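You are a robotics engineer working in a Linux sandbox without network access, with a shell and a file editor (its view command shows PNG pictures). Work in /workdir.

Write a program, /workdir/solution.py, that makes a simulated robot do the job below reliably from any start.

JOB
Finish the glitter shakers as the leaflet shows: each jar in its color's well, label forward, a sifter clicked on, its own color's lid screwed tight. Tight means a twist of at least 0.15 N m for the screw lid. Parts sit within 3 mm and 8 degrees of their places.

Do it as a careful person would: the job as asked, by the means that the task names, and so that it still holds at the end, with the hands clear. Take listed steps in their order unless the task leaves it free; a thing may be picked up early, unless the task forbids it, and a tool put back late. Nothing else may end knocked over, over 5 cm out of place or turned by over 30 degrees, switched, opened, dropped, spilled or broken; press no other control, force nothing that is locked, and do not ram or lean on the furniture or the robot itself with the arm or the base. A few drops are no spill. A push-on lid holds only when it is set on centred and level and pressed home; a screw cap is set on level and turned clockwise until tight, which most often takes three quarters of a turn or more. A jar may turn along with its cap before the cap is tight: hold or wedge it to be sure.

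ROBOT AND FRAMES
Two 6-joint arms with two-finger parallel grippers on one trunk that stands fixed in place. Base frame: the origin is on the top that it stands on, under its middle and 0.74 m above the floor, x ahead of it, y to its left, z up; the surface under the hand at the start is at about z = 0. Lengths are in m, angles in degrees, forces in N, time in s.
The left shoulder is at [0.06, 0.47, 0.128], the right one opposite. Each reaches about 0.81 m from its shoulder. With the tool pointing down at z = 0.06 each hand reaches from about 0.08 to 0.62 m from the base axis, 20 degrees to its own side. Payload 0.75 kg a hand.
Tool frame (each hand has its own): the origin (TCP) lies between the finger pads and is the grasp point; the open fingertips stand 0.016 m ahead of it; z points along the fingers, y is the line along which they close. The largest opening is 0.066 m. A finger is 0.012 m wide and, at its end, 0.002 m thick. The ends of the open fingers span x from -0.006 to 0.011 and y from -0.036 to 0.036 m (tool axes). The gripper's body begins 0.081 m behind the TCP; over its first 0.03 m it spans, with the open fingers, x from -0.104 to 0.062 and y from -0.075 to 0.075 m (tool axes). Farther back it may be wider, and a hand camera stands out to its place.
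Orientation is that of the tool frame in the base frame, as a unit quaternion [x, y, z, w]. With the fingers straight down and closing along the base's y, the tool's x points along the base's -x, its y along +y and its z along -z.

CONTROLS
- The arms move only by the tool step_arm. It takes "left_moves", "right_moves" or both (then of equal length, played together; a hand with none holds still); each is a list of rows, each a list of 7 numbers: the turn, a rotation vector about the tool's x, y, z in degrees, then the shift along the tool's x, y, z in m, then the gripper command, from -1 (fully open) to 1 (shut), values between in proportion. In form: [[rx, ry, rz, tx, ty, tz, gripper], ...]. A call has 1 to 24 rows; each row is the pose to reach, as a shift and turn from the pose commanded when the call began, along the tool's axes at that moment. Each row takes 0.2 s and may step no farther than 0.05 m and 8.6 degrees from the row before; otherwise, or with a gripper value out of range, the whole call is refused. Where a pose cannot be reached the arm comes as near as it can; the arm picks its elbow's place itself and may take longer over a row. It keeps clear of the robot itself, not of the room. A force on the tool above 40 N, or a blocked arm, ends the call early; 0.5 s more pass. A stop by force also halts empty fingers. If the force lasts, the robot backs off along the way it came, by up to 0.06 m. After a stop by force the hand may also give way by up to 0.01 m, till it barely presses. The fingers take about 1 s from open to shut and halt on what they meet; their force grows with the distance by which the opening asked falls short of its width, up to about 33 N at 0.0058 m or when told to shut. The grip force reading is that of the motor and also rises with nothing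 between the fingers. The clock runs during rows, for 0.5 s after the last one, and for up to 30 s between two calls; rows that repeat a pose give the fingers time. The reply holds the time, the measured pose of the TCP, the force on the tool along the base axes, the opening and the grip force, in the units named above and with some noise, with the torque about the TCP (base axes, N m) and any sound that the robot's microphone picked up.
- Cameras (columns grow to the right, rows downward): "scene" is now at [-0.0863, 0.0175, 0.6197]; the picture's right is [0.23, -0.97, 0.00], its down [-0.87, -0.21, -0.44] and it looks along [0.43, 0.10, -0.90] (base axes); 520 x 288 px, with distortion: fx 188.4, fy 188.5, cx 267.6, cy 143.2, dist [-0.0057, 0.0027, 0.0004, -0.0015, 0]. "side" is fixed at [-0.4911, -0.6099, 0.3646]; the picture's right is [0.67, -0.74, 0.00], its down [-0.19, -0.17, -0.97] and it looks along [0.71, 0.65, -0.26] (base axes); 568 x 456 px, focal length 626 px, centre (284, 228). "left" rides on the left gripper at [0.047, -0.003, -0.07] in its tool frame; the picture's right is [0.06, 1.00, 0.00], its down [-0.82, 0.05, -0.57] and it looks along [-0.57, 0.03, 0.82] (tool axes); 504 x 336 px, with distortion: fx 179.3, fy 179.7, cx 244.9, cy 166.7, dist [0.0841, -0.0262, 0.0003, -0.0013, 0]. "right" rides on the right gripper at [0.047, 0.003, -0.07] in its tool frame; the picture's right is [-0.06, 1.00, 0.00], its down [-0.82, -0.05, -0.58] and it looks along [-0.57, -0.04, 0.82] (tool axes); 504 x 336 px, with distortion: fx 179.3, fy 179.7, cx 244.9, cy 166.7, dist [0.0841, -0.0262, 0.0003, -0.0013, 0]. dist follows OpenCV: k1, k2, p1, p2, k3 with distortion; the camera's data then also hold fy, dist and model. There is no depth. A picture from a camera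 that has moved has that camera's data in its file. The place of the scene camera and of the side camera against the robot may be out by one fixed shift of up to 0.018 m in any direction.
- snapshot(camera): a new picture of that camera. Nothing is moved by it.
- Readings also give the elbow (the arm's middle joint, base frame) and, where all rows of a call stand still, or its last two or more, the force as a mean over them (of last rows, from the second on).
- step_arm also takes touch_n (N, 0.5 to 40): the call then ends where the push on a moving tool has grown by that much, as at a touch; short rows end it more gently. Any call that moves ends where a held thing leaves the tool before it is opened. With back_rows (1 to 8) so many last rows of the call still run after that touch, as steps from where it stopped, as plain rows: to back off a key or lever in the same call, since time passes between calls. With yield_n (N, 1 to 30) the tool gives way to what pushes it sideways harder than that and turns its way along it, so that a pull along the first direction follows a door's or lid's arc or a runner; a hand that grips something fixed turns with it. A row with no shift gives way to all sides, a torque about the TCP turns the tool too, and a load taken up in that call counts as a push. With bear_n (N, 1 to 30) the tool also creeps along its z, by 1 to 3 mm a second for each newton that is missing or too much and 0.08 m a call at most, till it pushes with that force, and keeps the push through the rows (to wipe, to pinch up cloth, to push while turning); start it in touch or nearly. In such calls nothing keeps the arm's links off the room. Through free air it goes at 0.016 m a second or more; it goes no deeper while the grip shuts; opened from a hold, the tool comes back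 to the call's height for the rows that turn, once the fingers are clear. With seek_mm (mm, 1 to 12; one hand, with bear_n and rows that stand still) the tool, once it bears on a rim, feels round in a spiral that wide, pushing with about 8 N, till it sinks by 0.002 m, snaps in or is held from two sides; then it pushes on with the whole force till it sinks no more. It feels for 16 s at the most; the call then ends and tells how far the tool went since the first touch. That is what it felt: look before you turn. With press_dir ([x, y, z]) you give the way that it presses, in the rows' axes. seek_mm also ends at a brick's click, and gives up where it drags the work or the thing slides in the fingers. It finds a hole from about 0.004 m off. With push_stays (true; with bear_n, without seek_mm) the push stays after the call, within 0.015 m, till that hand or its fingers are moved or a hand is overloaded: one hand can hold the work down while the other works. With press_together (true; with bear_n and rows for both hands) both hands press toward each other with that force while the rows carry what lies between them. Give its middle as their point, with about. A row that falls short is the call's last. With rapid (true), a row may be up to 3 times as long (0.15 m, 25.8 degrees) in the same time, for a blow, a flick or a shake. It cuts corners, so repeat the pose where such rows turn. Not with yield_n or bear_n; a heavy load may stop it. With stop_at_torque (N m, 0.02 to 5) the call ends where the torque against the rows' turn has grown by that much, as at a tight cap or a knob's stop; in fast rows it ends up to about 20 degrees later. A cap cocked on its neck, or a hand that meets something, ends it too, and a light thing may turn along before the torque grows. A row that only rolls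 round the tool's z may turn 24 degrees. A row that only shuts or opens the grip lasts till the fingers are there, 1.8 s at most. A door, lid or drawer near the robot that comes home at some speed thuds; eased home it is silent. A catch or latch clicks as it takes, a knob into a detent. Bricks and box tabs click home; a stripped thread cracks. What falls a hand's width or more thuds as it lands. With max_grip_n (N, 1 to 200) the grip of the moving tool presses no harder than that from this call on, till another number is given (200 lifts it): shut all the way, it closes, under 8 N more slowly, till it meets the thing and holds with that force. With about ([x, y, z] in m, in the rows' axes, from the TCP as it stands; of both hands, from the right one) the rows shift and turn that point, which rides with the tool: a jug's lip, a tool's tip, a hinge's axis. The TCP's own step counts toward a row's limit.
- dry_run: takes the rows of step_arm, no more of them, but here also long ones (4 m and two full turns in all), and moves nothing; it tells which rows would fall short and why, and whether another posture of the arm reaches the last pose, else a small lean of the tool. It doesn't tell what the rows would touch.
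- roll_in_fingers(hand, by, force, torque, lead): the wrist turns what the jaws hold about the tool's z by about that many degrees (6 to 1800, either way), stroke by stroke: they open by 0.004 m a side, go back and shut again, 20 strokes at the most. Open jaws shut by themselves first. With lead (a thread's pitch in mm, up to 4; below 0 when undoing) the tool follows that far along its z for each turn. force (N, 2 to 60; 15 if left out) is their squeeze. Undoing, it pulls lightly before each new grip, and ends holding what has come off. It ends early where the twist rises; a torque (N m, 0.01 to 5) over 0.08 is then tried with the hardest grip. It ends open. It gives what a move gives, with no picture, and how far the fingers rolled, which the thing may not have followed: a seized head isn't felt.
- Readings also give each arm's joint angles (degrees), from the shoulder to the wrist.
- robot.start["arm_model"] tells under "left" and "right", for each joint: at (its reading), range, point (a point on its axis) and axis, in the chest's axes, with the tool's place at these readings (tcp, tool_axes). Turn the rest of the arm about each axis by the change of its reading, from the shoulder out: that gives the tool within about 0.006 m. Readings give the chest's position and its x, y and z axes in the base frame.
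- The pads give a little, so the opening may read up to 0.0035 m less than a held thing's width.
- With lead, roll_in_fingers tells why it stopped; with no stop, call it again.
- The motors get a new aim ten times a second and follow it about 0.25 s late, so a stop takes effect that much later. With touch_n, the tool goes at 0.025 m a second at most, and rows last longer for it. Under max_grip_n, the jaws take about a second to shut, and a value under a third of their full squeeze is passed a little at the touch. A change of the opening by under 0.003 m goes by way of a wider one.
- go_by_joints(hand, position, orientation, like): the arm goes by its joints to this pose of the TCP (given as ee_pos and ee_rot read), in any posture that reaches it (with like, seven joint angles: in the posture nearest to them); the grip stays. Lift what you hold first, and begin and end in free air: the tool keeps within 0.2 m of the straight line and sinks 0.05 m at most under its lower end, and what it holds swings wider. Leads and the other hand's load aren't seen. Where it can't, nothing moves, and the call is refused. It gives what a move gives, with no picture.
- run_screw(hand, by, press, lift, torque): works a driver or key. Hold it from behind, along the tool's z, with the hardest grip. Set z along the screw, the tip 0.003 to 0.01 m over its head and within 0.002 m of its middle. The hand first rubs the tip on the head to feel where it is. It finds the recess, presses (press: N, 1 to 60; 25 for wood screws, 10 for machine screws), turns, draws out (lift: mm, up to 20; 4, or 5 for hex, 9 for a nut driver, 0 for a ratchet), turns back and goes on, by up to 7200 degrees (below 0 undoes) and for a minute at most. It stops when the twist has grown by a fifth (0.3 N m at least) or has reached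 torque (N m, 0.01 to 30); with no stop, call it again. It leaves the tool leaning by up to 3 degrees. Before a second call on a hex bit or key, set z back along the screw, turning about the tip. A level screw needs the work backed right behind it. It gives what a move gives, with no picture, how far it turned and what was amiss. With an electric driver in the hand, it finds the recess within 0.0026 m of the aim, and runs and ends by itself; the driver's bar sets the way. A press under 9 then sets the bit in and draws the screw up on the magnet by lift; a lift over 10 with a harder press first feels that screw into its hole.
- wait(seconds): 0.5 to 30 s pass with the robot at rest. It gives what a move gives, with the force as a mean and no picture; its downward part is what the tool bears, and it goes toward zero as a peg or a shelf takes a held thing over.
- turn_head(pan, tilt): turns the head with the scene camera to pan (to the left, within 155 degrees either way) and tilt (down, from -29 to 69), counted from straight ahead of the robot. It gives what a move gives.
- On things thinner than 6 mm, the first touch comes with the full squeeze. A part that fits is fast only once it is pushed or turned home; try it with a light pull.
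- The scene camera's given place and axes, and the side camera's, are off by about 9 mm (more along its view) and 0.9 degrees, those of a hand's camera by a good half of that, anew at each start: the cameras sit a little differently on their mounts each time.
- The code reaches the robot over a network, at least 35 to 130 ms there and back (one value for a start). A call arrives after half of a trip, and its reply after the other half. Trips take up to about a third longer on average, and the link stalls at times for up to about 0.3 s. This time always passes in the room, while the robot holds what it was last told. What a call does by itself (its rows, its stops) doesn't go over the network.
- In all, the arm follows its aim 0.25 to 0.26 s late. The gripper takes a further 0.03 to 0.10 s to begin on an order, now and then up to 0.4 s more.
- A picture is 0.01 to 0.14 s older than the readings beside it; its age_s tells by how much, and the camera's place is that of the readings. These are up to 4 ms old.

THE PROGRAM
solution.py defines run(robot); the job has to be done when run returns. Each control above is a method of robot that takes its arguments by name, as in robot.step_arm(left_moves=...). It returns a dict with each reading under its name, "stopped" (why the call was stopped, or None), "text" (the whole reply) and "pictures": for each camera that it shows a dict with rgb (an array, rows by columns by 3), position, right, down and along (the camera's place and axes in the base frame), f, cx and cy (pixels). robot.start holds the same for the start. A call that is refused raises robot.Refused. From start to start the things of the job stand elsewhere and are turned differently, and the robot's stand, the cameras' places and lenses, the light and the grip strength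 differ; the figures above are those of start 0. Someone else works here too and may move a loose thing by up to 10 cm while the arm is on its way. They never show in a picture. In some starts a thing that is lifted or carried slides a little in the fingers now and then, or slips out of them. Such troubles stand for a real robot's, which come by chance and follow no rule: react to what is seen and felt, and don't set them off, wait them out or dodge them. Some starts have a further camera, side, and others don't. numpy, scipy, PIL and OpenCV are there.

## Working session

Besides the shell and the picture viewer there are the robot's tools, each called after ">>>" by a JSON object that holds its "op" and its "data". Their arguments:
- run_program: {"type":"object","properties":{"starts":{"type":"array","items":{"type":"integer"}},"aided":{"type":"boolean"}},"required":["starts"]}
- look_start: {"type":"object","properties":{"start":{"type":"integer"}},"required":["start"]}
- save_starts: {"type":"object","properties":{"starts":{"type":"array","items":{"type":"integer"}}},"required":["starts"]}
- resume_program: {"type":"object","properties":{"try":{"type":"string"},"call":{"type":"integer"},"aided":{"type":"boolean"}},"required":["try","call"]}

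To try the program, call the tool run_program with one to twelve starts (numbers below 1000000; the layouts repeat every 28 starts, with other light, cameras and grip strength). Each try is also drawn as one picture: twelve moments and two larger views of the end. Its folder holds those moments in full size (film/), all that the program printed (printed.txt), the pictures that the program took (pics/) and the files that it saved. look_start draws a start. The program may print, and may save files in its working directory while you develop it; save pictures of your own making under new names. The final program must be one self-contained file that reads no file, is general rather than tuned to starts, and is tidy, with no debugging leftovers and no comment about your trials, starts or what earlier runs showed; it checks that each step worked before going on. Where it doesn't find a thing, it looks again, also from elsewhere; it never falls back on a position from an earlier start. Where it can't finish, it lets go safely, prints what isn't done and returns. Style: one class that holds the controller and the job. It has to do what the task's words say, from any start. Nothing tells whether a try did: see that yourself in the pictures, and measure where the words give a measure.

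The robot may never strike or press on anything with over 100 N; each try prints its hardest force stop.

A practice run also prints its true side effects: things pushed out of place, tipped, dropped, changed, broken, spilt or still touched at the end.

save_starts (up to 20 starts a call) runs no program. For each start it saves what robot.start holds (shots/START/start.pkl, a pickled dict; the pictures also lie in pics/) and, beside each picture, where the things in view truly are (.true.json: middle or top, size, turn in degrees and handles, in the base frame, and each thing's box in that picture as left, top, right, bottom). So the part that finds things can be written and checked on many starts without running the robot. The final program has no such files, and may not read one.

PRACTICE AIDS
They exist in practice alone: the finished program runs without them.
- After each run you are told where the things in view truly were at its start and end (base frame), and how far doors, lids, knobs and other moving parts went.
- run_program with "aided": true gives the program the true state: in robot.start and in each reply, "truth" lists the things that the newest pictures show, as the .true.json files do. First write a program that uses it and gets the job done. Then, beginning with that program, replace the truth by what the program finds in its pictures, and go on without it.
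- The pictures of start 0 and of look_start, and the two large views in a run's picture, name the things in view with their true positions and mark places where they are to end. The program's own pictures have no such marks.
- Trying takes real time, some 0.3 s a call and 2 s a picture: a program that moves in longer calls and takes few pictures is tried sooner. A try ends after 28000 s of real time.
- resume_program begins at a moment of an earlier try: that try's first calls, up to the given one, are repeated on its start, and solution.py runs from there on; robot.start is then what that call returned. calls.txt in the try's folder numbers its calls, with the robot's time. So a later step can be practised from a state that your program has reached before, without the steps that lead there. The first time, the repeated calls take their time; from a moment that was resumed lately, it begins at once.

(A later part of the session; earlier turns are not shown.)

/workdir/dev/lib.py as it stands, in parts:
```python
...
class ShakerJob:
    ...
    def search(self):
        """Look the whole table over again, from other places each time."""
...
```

View /workdir/tmp/c.png

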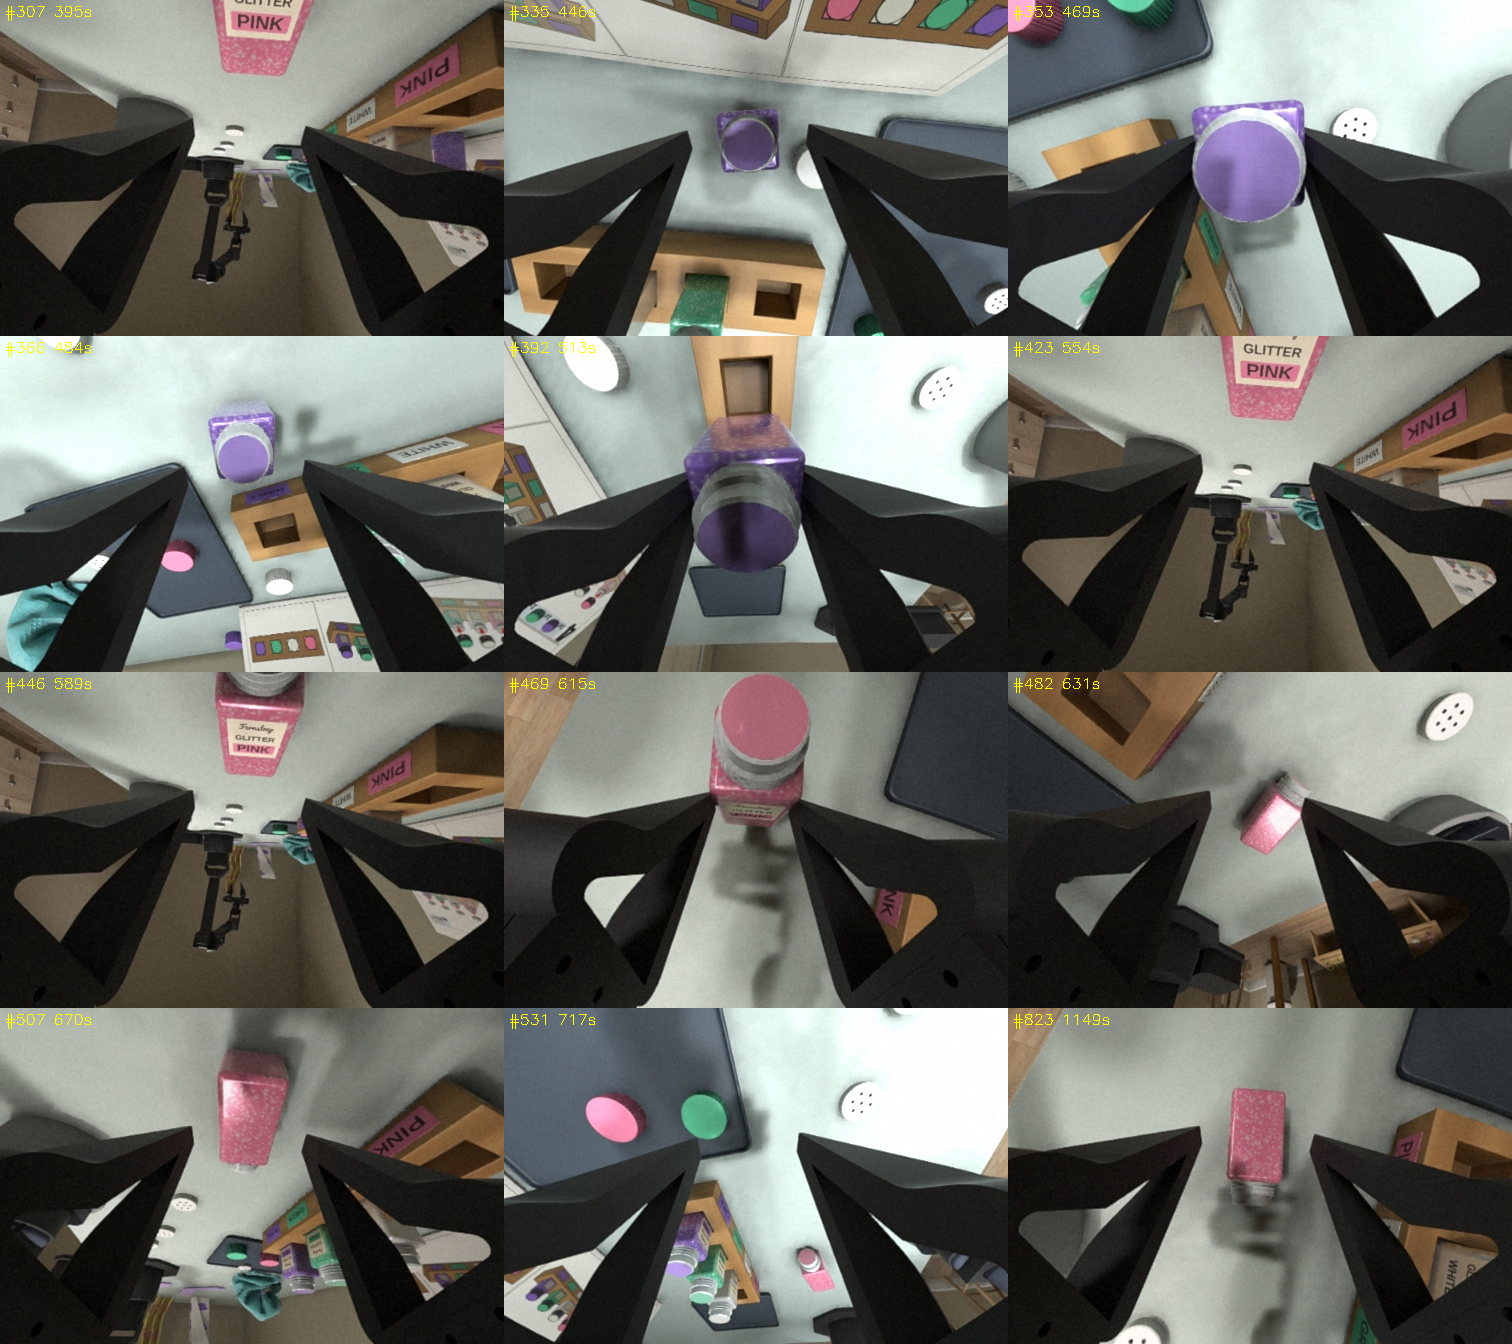

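View /workdir/tmp/e.png

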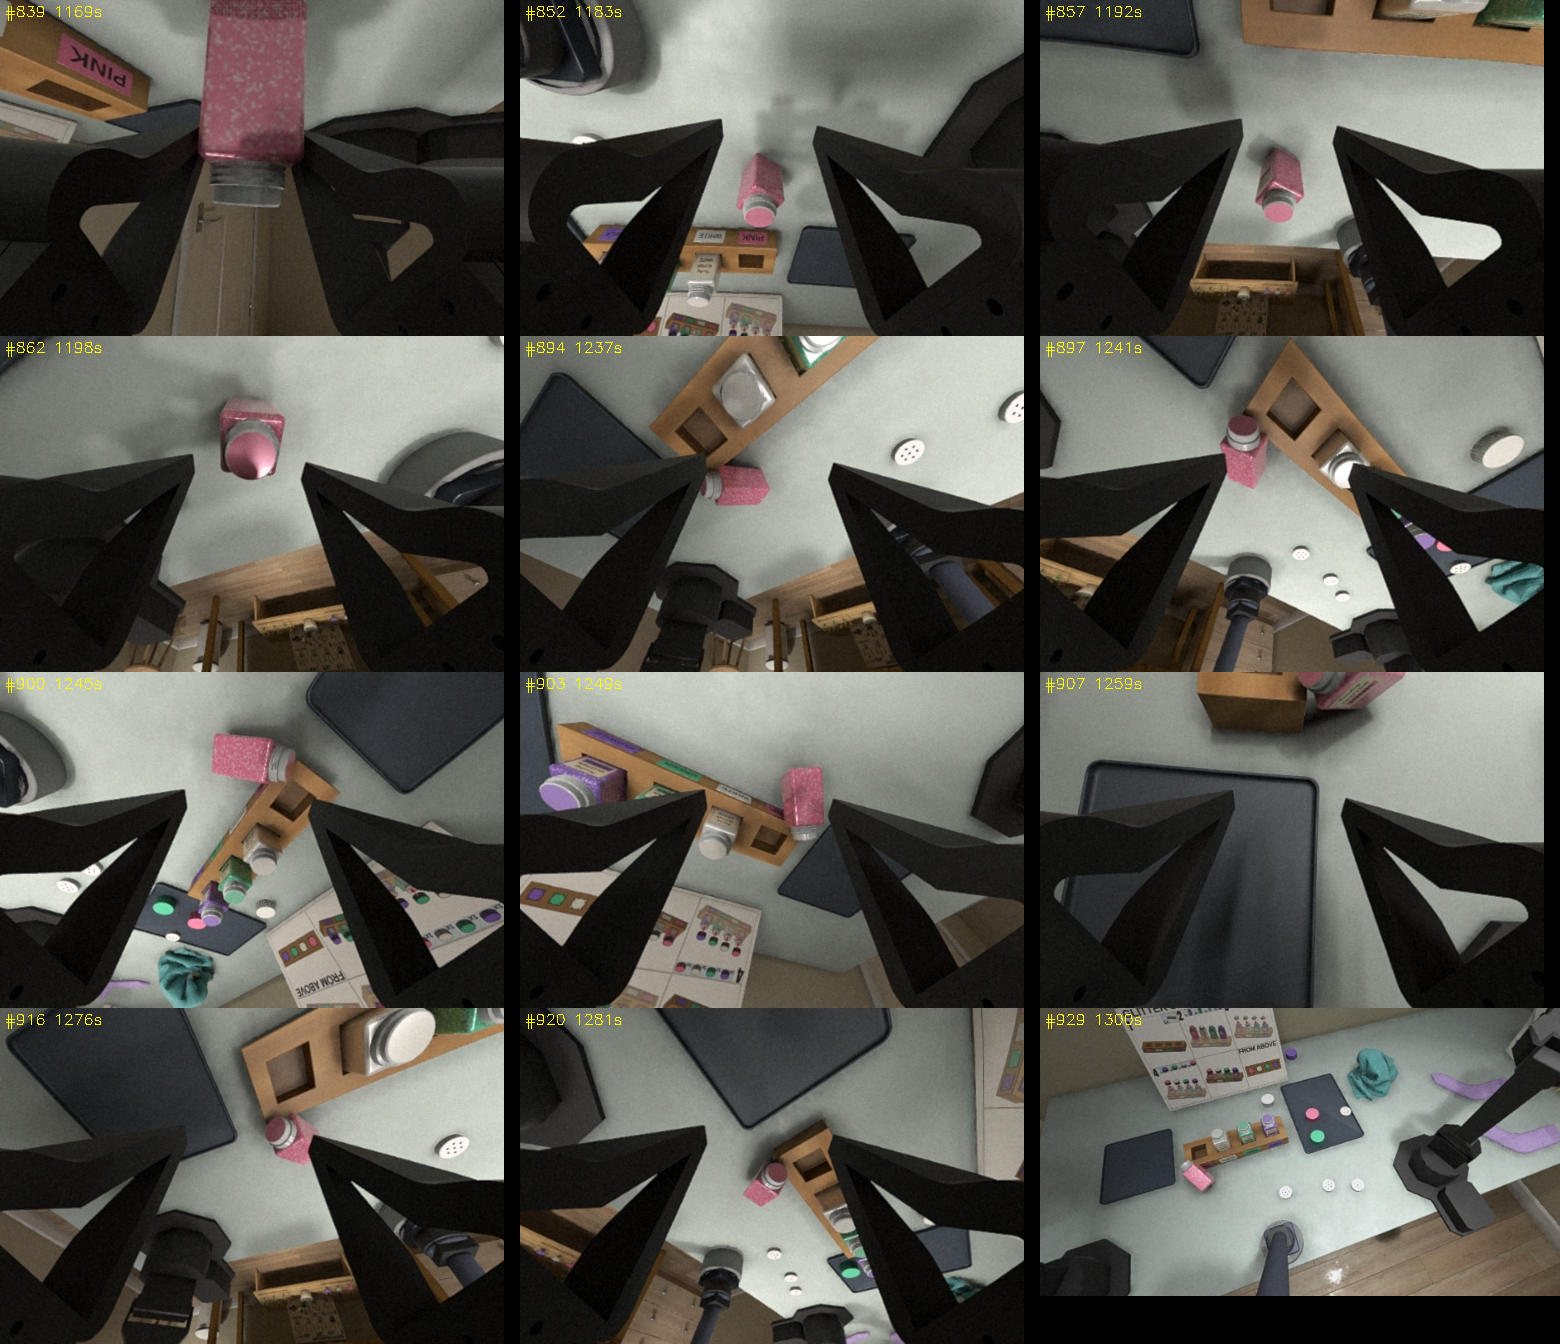

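View /workdir/tmp/d.png

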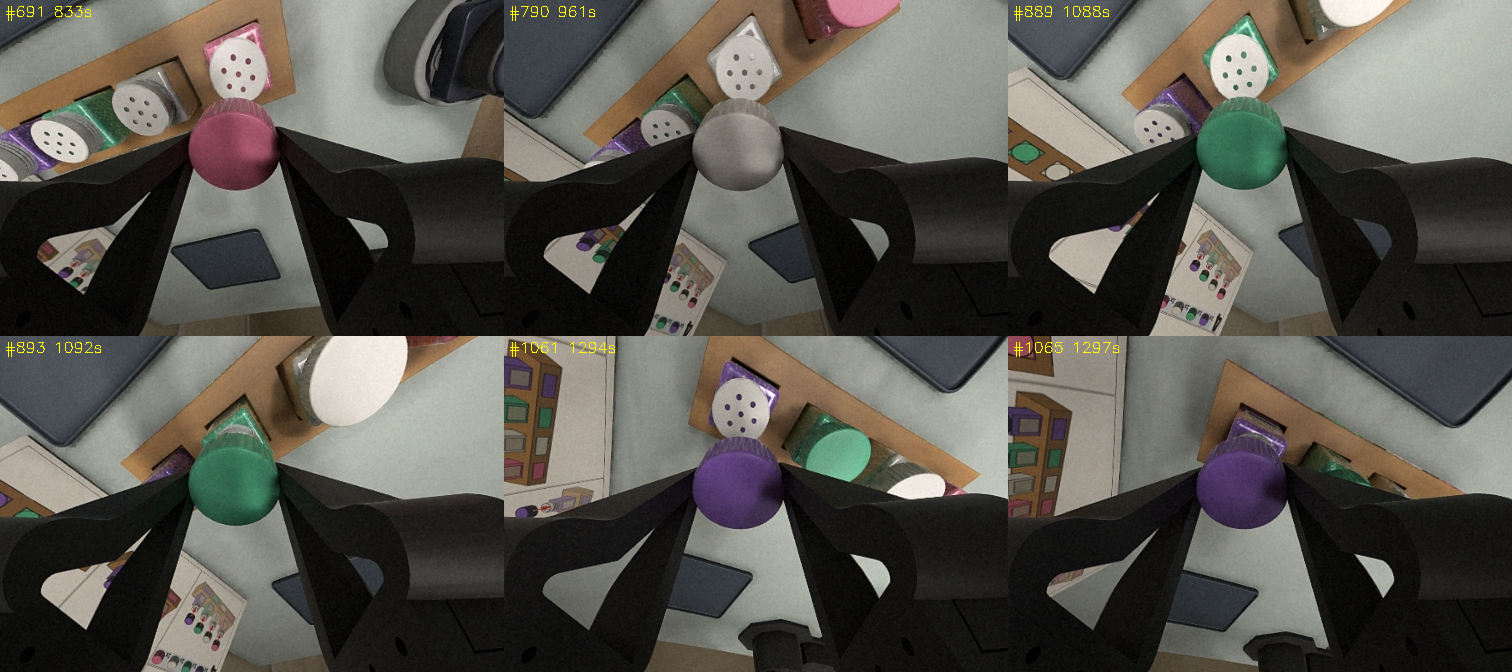

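```bash
cd /workdir; sed -n '446,484p;839,896p' runs/026_start279/calls.txt | awk '{printf "%s@%s:%s ", $1,$2,substr($4,1,4)}'; echo; ls runs/026_start279/film
```

```text
446@589.8:snap 447@591.0:go_b 448@592.1:wait 449@593.2:wait 450@594.0:go_b 451@595.1:wait 452@595.9:go_b 453@597.0:wait 454@597.8:go_b 455@598.9:wait 456@600.0:wait 457@600.8:go_b 458@601.8:wait 459@603.1:go_b 460@604.2:go_b 461@605.0:go_b 462@606.1:wait 463@606.9:go_b 464@608.6:step 465@609.5:step 466@613.1:step 467@614.2:wait 468@615.3:wait 469@615.4:snap 470@616.3:go_b 471@617.2:go_b 472@618.0:go_b 473@619.1:wait 474@619.9:go_b 475@620.7:go_b 476@621.8:wait 477@622.6:go_b 478@623.6:step 479@625.0:step 480@630.4:step 481@631.5:wait 482@631.5:snap 483@633.2:wait 484@634.0:go_b 839@1169.2:snap 840@1170.0:go_b 841@1170.9:go_b 842@1171.7:go_b 843@1172.5:go_b 844@1173.3:go_b 845@1174.4:wait 846@1175.3:go_b 847@1176.3:step 848@1177.7:step 849@1181.1:step 850@1182.2:wait 851@1183.3:wait 852@1183.4:snap 853@1189.4:step 854@1190.4:step 855@1191.5:wait 856@1192.6:wait 857@1192.7:snap 858@1194.5:step 859@1196.5:step 860@1197.6:wait 861@1198.7:wait 862@1198.8:snap 863@1200.3:go_b 864@1201.4:wait 865@1202.2:go_b 866@1203.3:wait 867@1204.1:go_b 868@1205.2:wait 869@1206.3:wait 870@1207.4:wait 871@1208.3:go_b 872@1209.2:go_b 873@1210.0:go_b 874@1211.0:wait 875@1211.9:go_b 876@1213.0:wait 877@1213.8:go_b 878@1214.9:wait 879@1215.7:go_b 880@1216.8:wait 881@1217.5:go_b 882@1218.6:wait 883@1219.5:go_b 884@1221.2:step 885@1222.0:step 886@1226.6:step 887@1228.2:wait 888@1229.0:go_b 889@1230.4:step 890@1231.4:step 891@1232.4:step 892@1236.0:step 893@1237.1:wait 894@1237.2:snap 895@1240.2:step 896@1241.3:wait 
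00_0s.png
01_50s.png
02_126s.png
03_207s.png
04_407s.png
05_619s.png
06_841s.png
07_999s.png
08_1373s.png
09_1679s.png
10_2178s.png
11_2374s.png
```

```bash
cd /workdir; cp solution.py tmp/solution_026.py; cat dev/drops.py; cat dev/trace.py | cut -c1-220; grep -n 'tip' parts/p[3-9]*.py | grep -v 'fingertip' | cut -c7-150
```

```text
class Dropper(Traced):
    """Test of the recovery: lets parts fall, tilted, once on their way."""
    rng = np.random.default_rng(); dropped = Counter(); dragged = set()
    def deliver(s, hand, index):
        arm = s.arms[hand]; part = arm.load; key = part.kind, index
        if s.state['time'] > LAST: raise SystemExit
        if key in s.dropped or index not in s.which[part.kind] or part.tip: return super().deliver(hand, index)
        here, axes = s.pose(hand); goal = s.seat_of('jar', index)
        for _ in range(60):
            p = (here + (goal - here) * s.rng.uniform(0.2, 1.0)) * [1, 1, 0] + UP * (s.rng.uniform(0.05, 0.12) + 0.058 * (part.kind == 'jar'))
            a = downward(yaw_of(axes), s.rng.choice([-1, 1]) * s.rng.uniform(15, 45) * DEG)
            if s.clearance(hand, p, a, s.gap(hand), load=(part.kind, arm.hold)) > 0.015: break
        else: return super().deliver(hand, index)
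        s.dropped[key] += 1; s.travel(hand, p, a); s.say('DROP', nm(part), s.load_pose(hand)[0] * 1e3)
        arm.load = None; s.set_gap(hand, WIDTH[part.kind] + 0.006); s.call('wait', seconds=.5); arm.load = part; s.set_gap(hand, 0)
    def take(s, part, grip):
        if part.tip and (part.kind, part.tip) not in s.dragged and s.rng.random() < 0.35:
            s.dragged.add((part.kind, part.tip)); d = s.drag_for(part)
            if d: s.drag(part, *d); raise Trouble('test drag', part.place)
        return super().take(part, grip)
    def drag(s, part, hand, place, axes, shift):
        a = s.true(part.kind, middle_of(part)); super().drag(part, hand, place, axes, shift); s.picture(hand); b = s.true(part.kind, middle_of(part))
        s.say('DRAG', nm(part), shift * 1e3, a and a['centre'], b and (b['centre'], b['tilt']))
    def is_wrong_way_up(s, view, part):
        r = super().is_wrong_way_up(view, part); t = s.true(part.kind, middle_of(part))
        if t and (r or t['tilt'] > 6): s.say('  WAYUP', nm(part), 'wrong' if r else 'right', t['tilt'], (np.array(t['centre']) - middle_of(part)) * 1e3)
        return r
    def screw(s, hand, lid): lid.home = True; s.rise(hand, HOVER['lid'])
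    def take_stock(s, views, region):
        super().take_stock(views, region)
        s.say('  truth', [(t['name'][-3:], t['centre'], t['tilt']) for t in s.robot.truth or [] if t['name'] in TN.values() and (t.get('tilt', 0) > 6 or t['name'][-1] == 'r' and t['centre'][2] > .07 and t['name'][-2] == 'a')])
MOST_TROUBLES = 30; LAST = 2200
def main(J):
    try: J.work(); J.finish()
    except SystemExit: pass
    J.notes = [n.split(' ', 1)[1][:40] for n in J.notes if 'slipped' not in n and 'test drag' not in n]
Traced0, Traced = Traced, Dropper
Dropper.which = {'jar': (0, 1, 2), 'sifter': (0, 1, 2, 3), 'lid': (0, 1, 3)}

def nm(t): return t.kind[:3] + (t.colour or '')[:2] + ('' if not getattr(t, 'tip', 0) else '@%d' % t.tip)
TN = {'jar': 'glitter jar', 'sifter': 'sifter', 'lid': 'screw lid', 'caddy': 'shaker caddy'}
class Traced(ShakerJob):
    def say(s, *a): print('#%d %.0fs' % (len(s.robot.log), s.state['time']), *a, flush=True)
    def true(s, kind, p, flat=False):
        T = [t for t in s.robot.truth or [] if t['name'] == TN[kind]]
        return min(T, key=lambda t: norm((np.array(t['centre']) - p) * [1, 1, 0.3]), default=None)
    def survey(s):
        super().survey(); s.say('survey', [a.fingers_known for a in s.arms.values()], ' '.join('%s(%.0f,%.0f)' % (nm(t), *(t.place[:2] * 1e3)) for t in s.things), 'heaps', len(s.heaps))
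    def fit(s, view, thing, reach):
        s.lastfit = super().fit(view, thing, reach); return s.lastfit
    def locate(s, view, thing, reach):
        p = thing.place.copy(); ok = super().locate(view, thing, reach); f = s.lastfit
        s.say('  locate', nm(thing), ok, f and '%.2f' % f.merit, (thing.place - p) * 1e3, 'z %.1f' % (thing.place[2] * 1e3)); return ok
    def see_load(s, view):
        arm = s.arms[view.name]; h = arm.hold; super().see_load(view); k = arm.hold; s.delta = (k[0] - h[0]) * 1e3
        s.say('  load', 'UNSEEN' if k is h else '', s.delta)
    def line_up(s, hand, index, yaw):
        s.index = index; return super().line_up(hand, index, yaw)
    def offset(s, hand, axes):
        part, index = s.arms[hand].load, s.index; foot, fr = s.load_pose(hand)
        a = s.true(part.kind, foot + UP * HEIGHT[part.kind] / 2)
        under = KINDS[KINDS.index(part.kind) - 1] if part.kind != 'jar' else 'caddy'
        b = s.true(under, s.caddy.place if under == 'caddy' else s.seat_of(under, index) + UP * HEIGHT[under] / 2)
        if a and b:
            c = np.array(b['centre']) + (turn(2, b['yaw'] * DEG) @ well_offset(index) if under == 'caddy' else 0)
            s.say('  TRUE', part.kind, hand, 'off', ((np.array(a['centre']) - c) @ axes)[:2] * 1e3, 'gap %.0f' % ((a['foot_top_z'][0] - b['foot_top_z'][1]) * 1e3), 'tilt', a['tilt'], 'yaw %.0f' % (wrap((a['yaw'] - b['yaw
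    def take(s, part, grip):
        s.say('TAKE', nm(part), grip.hand, 'for', s.errand, 'gap %.0f h %.1f pitch %.0f' % (grip.gap * 1e3, grip.height * 1e3, np.arccos(-np.clip(grip.hold[1][2, 2], -1, 1)) / DEG), part.place * 1e3); return super().take
    def shut_on(s, hand, kind):
        ok = super().shut_on(hand, kind); s.say('  shut', ok, '%.1f' % (s.gap(hand) * 1e3), 'gf %.0f' % s.state[hand + '_grip_force']); return ok
    def lower(s, hand, place, axes, heights):
        if list(heights) == [-0.003] and s.arms[hand].load: s.offset(hand, axes)
        r = super().lower(hand, place, axes, heights); s.say('  lower', np.array(heights) * 1e3, 'off', (s.pose(hand)[0] - place) @ axes * [1e3, 1e3, -1e3], 'Fz %.1f' % s.state[hand + '_wrist_force'][2], 'snap' * ('heard
    def roll(s, hand, angle, pace, *a, **k):
        j = s.read_joints(hand)[5]; r = super().roll(hand, angle, pace, *a, **k)
        s.say('  roll %.0f got %.1f' % (angle / DEG, (s.read_joints(hand)[5] - j) / DEG), 'z %.1f' % (s.pose(hand)[0][2] * 1e3), 'T', np.array(r[hand + '_torque']), 'F', np.array(r[hand + '_wrist_force']), 'gap %.1f' % (
    def screw(s, hand, lid):
        super().screw(hand, lid); s.say('  TIGHT after %.0f' % (lid.turned / DEG), s.true('lid', lid.place), s.true('caddy', lid.place)); s.last = hand, lid
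    def stand(s, hand, stood): s.say('STAND', nm(stood), stood.place * 1e3); return super().stand(hand, stood)
    def deliver(s, hand, index): s.say('DELIVER', index); return super().deliver(hand, index)
    def look_for_label(s, jar):
        s.say('LABEL', nm(jar), jar.label); super().look_for_label(jar); s.say('  label', jar.label)
    def forget(s, part): s.say('  forget', nm(part)); super().forget(part)
    def take_stock(s, views, region):
        super().take_stock(views, region); s.say('  stock', len(views), ' '.join('%s(%.0f,%.0f)' % (nm(t), *(t.place[:2] * 1e3)) for t in s.loose_parts()))
    def recover(s, trouble):
        s.say('TROUBLE', trouble); s.notes.append('#%d %s' % (len(s.robot.log), trouble))
        if len(s.notes) > MOST_TROUBLES: raise SystemError('too many troubles')
        super().recover(trouble)
    def fetch(s, *a):
        pickle.dump({k: v for k, v in vars(s).items() if k not in ('robot', 'state') and not callable(v)}, open('state%04d.pkl' % len(s.robot.log), 'wb'))
        return super().fetch(*a)
MOST_TROUBLES = 8
def main(J):
    J.work(); J.finish()
def run(robot):
    import sys
    so = sys.stdout; sys.stdout = open('out.txt', 'w')
    r = Rec(robot); J = Traced(r); J.notes = []
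    try: main(J)
    except Exception: traceback.print_exc(file=so, limit=-2); traceback.print_exc(file=sys.stdout)
    sys.stdout.close(); sys.stdout = so
    print(sum(t.home for t in J.things), 'home;', '; '.join(J.notes)[:400])
    r.save(errors=J.errors)
p3_find.py:45:def plan_of(kind, tip):
p3_find.py:47:    if tip != ON_SIDE:
p3_find.py:55:def likely_places(views, grid, kind, tip, screens, count):
p3_find.py:57:    edges, yaws = plan_of(kind, tip)
p4_core.py:102:    def add_thing(self, kind, place, yaw, tip=UPRIGHT, half=None):
p4_core.py:106:        self.set_place(thing, place, yaw, tip)
p4_core.py:109:    def set_place(self, thing, place, yaw, tip=UPRIGHT, doubt=0.02):
p4_core.py:111:        thing.place, thing.yaw, thing.tip = np.array(place, float), yaw, tip
p4_core.py:114:        self.marks.append(Record(guess=np.r_[place, yaw], value=np.r_[place, yaw], tip=tip, spin=spin,
p4_core.py:119:        self.set_place(thing, [*thing.place[:2], self.marks[thing.mark].guess[2]], thing.yaw, thing.tip, doubt)
p4_core.py:261:            place, axes = mark.value[:3], upright(mark.value[3], mark.tip)
p5_survey.py:137:        coarse = np.arange(-10, 11, 10) if part.tip == ON_SIDE else np.arange(-45, 45, 9) if part.kind == "jar" else [0]
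p5_survey.py:141:                trial = resting(part.kind, part.tip, self.floor_under(part), yaw)
p5_survey.py:150:        doubts = sum(kind == part.kind and tip == part.tip and norm(place - part.place) < 0.015
p5_survey.py:151:                     for kind, tip, place in self.misses)
p5_survey.py:152:        part.merit = merit / LEAST_MERIT[part.kind][part.tip % 2] * 0.8**doubts
p5_survey.py:157:        middle = part.place + UP * HEIGHT[part.kind] if part.tip == UPRIGHT else middle_of(part)
p5_survey.py:170:        if part.tip == ON_SIDE:
p5_survey.py:182:            for grid, tip in product(grids, (UPRIGHT, ON_SIDE) if fallen else (UPRIGHT,)) if missing else ():
p5_survey.py:183:                for spot, yaw in likely_places(views, grid, kind, tip, screens, 2 * missing + 3):
p5_survey.py:184:                    yield resting(kind, tip, spot, yaw)
p5_survey.py:195:                found.append(self.add_thing(trial.kind, trial.place, trial.yaw, trial.tip))
p5_survey.py:204:            if jar.tip == UPRIGHT and any(jar is part for part in found):
p6_plan.py:101:        return tool_for(grip.hold, part.place, upright(part.yaw + grip.turn, part.tip))
p6_plan.py:110:        count = 1 if part.tip == ON_SIDE else 4 if part.kind == "jar" else 24
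p6_plan.py:113:        spots += LYING_JAR_GRIPS if part.kind == "jar" and part.tip else []
p6_plan.py:115:            tool = downward(np.pi if part.tip and pitch < 0 else 0, pitch * DEG)
p6_plan.py:117:            hold = hold_for(part.kind, tool, HEIGHT[part.kind] - level if part.tip == UPSIDE_DOWN else level, depth)
p6_plan.py:118:            places, axes = tool_for(hold, part.place, upright(part.yaw + turns, part.tip))
p6_plan.py:166:        tip = part.tip - 1 if part.tip and (upright(0, part.tip - 1) @ hold[1][2])[2] < -0.5 else part.tip
p6_plan.py:174:        merit = np.minimum(free, 0.1 if tip else 0.07) - 0.05 * norm(spots - part.place) - 0.5 * strain[hand]
p6_plan.py:175:        if part.tip == UPRIGHT and takers:
p6_plan.py:178:            frames = upright(yaws, tip)
p6_plan.py:179:            middle = spot + UP * (WIDTH if tip == ON_SIDE else HEIGHT)[part.kind] / 2
p6_plan.py:183:            for best in np.argsort(-np.minimum(room, 0.015) - self.comfort(hand, places, axes))[:8 if tip else 1]:
p6_plan.py:184:                stood = Record(**{**vars(part), "place": feet[best], "yaw": yaws[best], "tip": tip, "spoilt": []})
p6_plan.py:185:                if room[best] > 0.003 and (part.tip and not tip or self.onward_grip(part, stood, index)):
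p6_plan.py:192:        if stood.tip == UPRIGHT:
p6_plan.py:195:            grip = next((grip for hand in HANDS for grip in self.grips(hand, stood, PITCHES[stood.tip][0])
p6_plan.py:206:        top = middle_of(part) + UP * (WIDTH if part.tip == ON_SIDE else HEIGHT)[part.kind] / 2
p6_plan.py:256:        for pitches in PITCHES[part.tip]:
p7_look.py:7:        if not fit or fit.merit < (0.5 if thing.kind == "jar" or thing.tip == ON_SIDE else 0.58):
p7_look.py:21:        self.misses.append((thing.kind, thing.tip, thing.place))
p7_look.py:32:        if part.kind == "jar" or part.tip == ON_SIDE:
p7_look.py:36:        return hollow > 0.38 if part.tip == UPRIGHT else hollow < 0.2
p7_look.py:124:                self.set_place(part, trial.place, part.yaw + wrap(trial.yaw - part.yaw, np.pi / 2), part.tip, 0.005)
p8_steps.py:34:            over = resting(part.kind, UPSIDE_DOWN - part.tip, self.floor_under(part), part.yaw)
p8_steps.py:35:            self.set_place(part, over.place, over.yaw, over.tip, 0.003)
p8_steps.py:72:            self.release(hand, part.place, part.yaw + grip.turn, part.tip)
p8_steps.py:128:            self.set_place(part, part.place + shift, part.yaw, part.tip)
p8_steps.py:131:    def release(self, hand, place, yaw, tip=UPRIGHT, seat=None):
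p8_steps.py:135:        self.set_place(part, place, yaw, tip, 0.003)
p8_steps.py:147:        self.release(hand, stood.place, stood.yaw, stood.tip)
p9_job.py:32:            if kind == "jar" and part.tip == UPRIGHT and self.label_turn(part) is None and not part.inspected:
p9_job.py:67:        return part.tip == UPRIGHT and (part.kind != "jar" or self.label_turn(part) is not None)
```

```bash
cd /workdir; grep -h '  truth' runs/01[56]_*/out.txt runs/02[3-5]_*/out.txt -H | python3 -c "
import sys,re
seen=set()
for l in sys.stdin:
    run=l.split('/')[1]; n=re.search(r'#(\d+)',l)[1]
    for t in eval(l.split('truth',1)[1]):
        s=str(t)
        if 'jar' in s and (run,s) not in seen:
            seen.add((run,s)); print(run,n,s)
" | head -70
```

```text
015_start168 319 ('jar', [0.279, -0.024, 0.021], 90)
015_start169 264 ('jar', [0.197, 0.165, 0.023], 86)
015_start170 398 ('jar', [0.489, 0.27, 0.021], 90)
015_start172 228 ('jar', [0.212, 0.276, 0.021], 90)
015_start172 307 ('jar', [0.346, 0.287, 0.025], 90)
015_start173 365 ('jar', [0.362, 0.082, 0.021], 90)
015_start174 235 ('jar', [0.345, -0.16, 0.059], 90)
015_start174 690 ('jar', [0.408, -0.207, 0.021], 90)
015_start174 690 ('jar', [0.325, -0.13, 0.062], 41)
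015_start174 839 ('jar', [0.325, -0.129, 0.062], 41)
015_start175 350 ('jar', [0.065, 0.246, 0.14], 34)
015_start175 370 ('jar', [0.038, 0.207, 0.14], 35)
015_start189 429 ('jar', [0.225, 0.341, 0.025], 90)
015_start190 425 ('jar', [0.19, 0.382, 0.021], 90)
015_start194 567 ('jar', [0.336, -0.158, 0.058], 71)
015_start194 1255 ('jar', [0.336, -0.158, 0.058], 70)
015_start194 1537 ('jar', [0.299, -0.039, 0.058], 66)
016_start196 242 ('jar', [0.193, -0.051, 0.176], 0)
016_start196 369 ('jar', [0.388, 0.285, 0.027], 90)
016_start196 405 ('jar', [0.094, 0.002, 0.021], 90)
016_start196 584 ('jar', [0.386, 0.286, 0.027], 90)
016_start196 584 ('jar', [0.383, 0.208, 0.021], 90)
016_start196 628 ('jar', [0.388, 0.287, 0.028], 90)
016_start196 913 ('jar', [0.365, 0.307, 0.025], 90)
016_start197 178 ('jar', [0.265, 0.144, 0.021], 90)
016_start197 280 ('jar', [0.494, 0.349, 0.021], 90)
016_start197 463 ('jar', [0.22, 0.223, 0.025], 90)
016_start197 656 ('jar', [0.15, 0.211, 0.175], 34)
016_start197 830 ('jar', [0.225, 0.203, 0.135], 1)
016_start197 865 ('jar', [0.225, 0.105, 0.136], 1)
016_start198 182 ('jar', [0.322, 0.04, 0.021], 90)
016_start198 223 ('jar', [0.247, 0.203, 0.021], 90)
016_start198 259 ('jar', [0.294, 0.052, 0.021], 90)
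016_start198 366 ('jar', [0.311, 0.061, 0.021], 90)
016_start198 366 ('jar', [0.186, 0.054, 0.021], 90)
016_start198 527 ('jar', [0.454, 0.041, 0.021], 90)
016_start198 969 ('jar', [0.225, 0.075, 0.021], 90)
016_start199 189 ('jar', [0.303, 0.131, 0.082], 0)
016_start199 243 ('jar', [0.147, 0.112, 0.021], 90)
016_start199 377 ('jar', [0.296, 0.367, 0.025], 90)
016_start199 526 ('jar', [0.205, 0.18, 0.021], 90)
016_start200 184 ('jar', [0.271, 0.212, 0.025], 101)
016_start200 281 ('jar', [0.253, 0.01, 0.082], 0)
016_start200 371 ('jar', [0.34, 0.102, 0.068], 57)
016_start200 938 ('jar', [0.223, 0.062, 0.171], 0)
016_start200 963 ('jar', [0.226, 0.062, 0.173], 0)
016_start200 986 ('jar', [0.225, 0.063, 0.172], 0)
016_start200 1033 ('jar', [0.225, 0.062, 0.171], 0)
016_start200 1123 ('jar', [0.223, 0.062, 0.165], 0)
016_start200 1150 ('jar', [0.341, 0.102, 0.068], 59)
016_start200 1150 ('jar', [0.224, 0.061, 0.165], 0)
016_start200 1175 ('jar', [0.223, 0.061, 0.165], 0)
016_start200 1197 ('jar', [0.225, 0.061, 0.165], 0)
016_start200 1220 ('jar', [0.224, 0.062, 0.165], 1)
016_start200 1308 ('jar', [0.226, 0.063, 0.172], 0)
016_start200 1332 ('jar', [0.226, 0.063, 0.17], 0)
016_start200 1354 ('jar', [0.226, 0.062, 0.171], 1)
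016_start200 1381 ('jar', [0.226, 0.062, 0.169], 0)
016_start200 1404 ('jar', [0.228, 0.062, 0.171], 1)
016_start201 186 ('jar', [0.263, 0.057, 0.059], 90)
016_start201 227 ('jar', [0.44, 0.22, 0.028], 90)
016_start201 334 ('jar', [0.264, 0.057, 0.059], 90)
016_start201 502 ('jar', [0.254, 0.025, 0.059], 90)
016_start201 590 ('jar', [0.199, 0.096, 0.021], 90)
016_start202 185 ('jar', [0.112, 0.017, 0.021], 90)
016_start202 226 ('jar', [0.424, 0.164, 0.03], 100)
016_start202 394 ('jar', [0.136, 0.022, 0.021], 90)
016_start202 438 ('jar', [0.105, 0.041, 0.021], 90)
016_start202 707 ('jar', [0.38, 0.306, 0.032], 90)
016_start203 172 ('jar', [0.324, 0.381, 0.025], 90)
```

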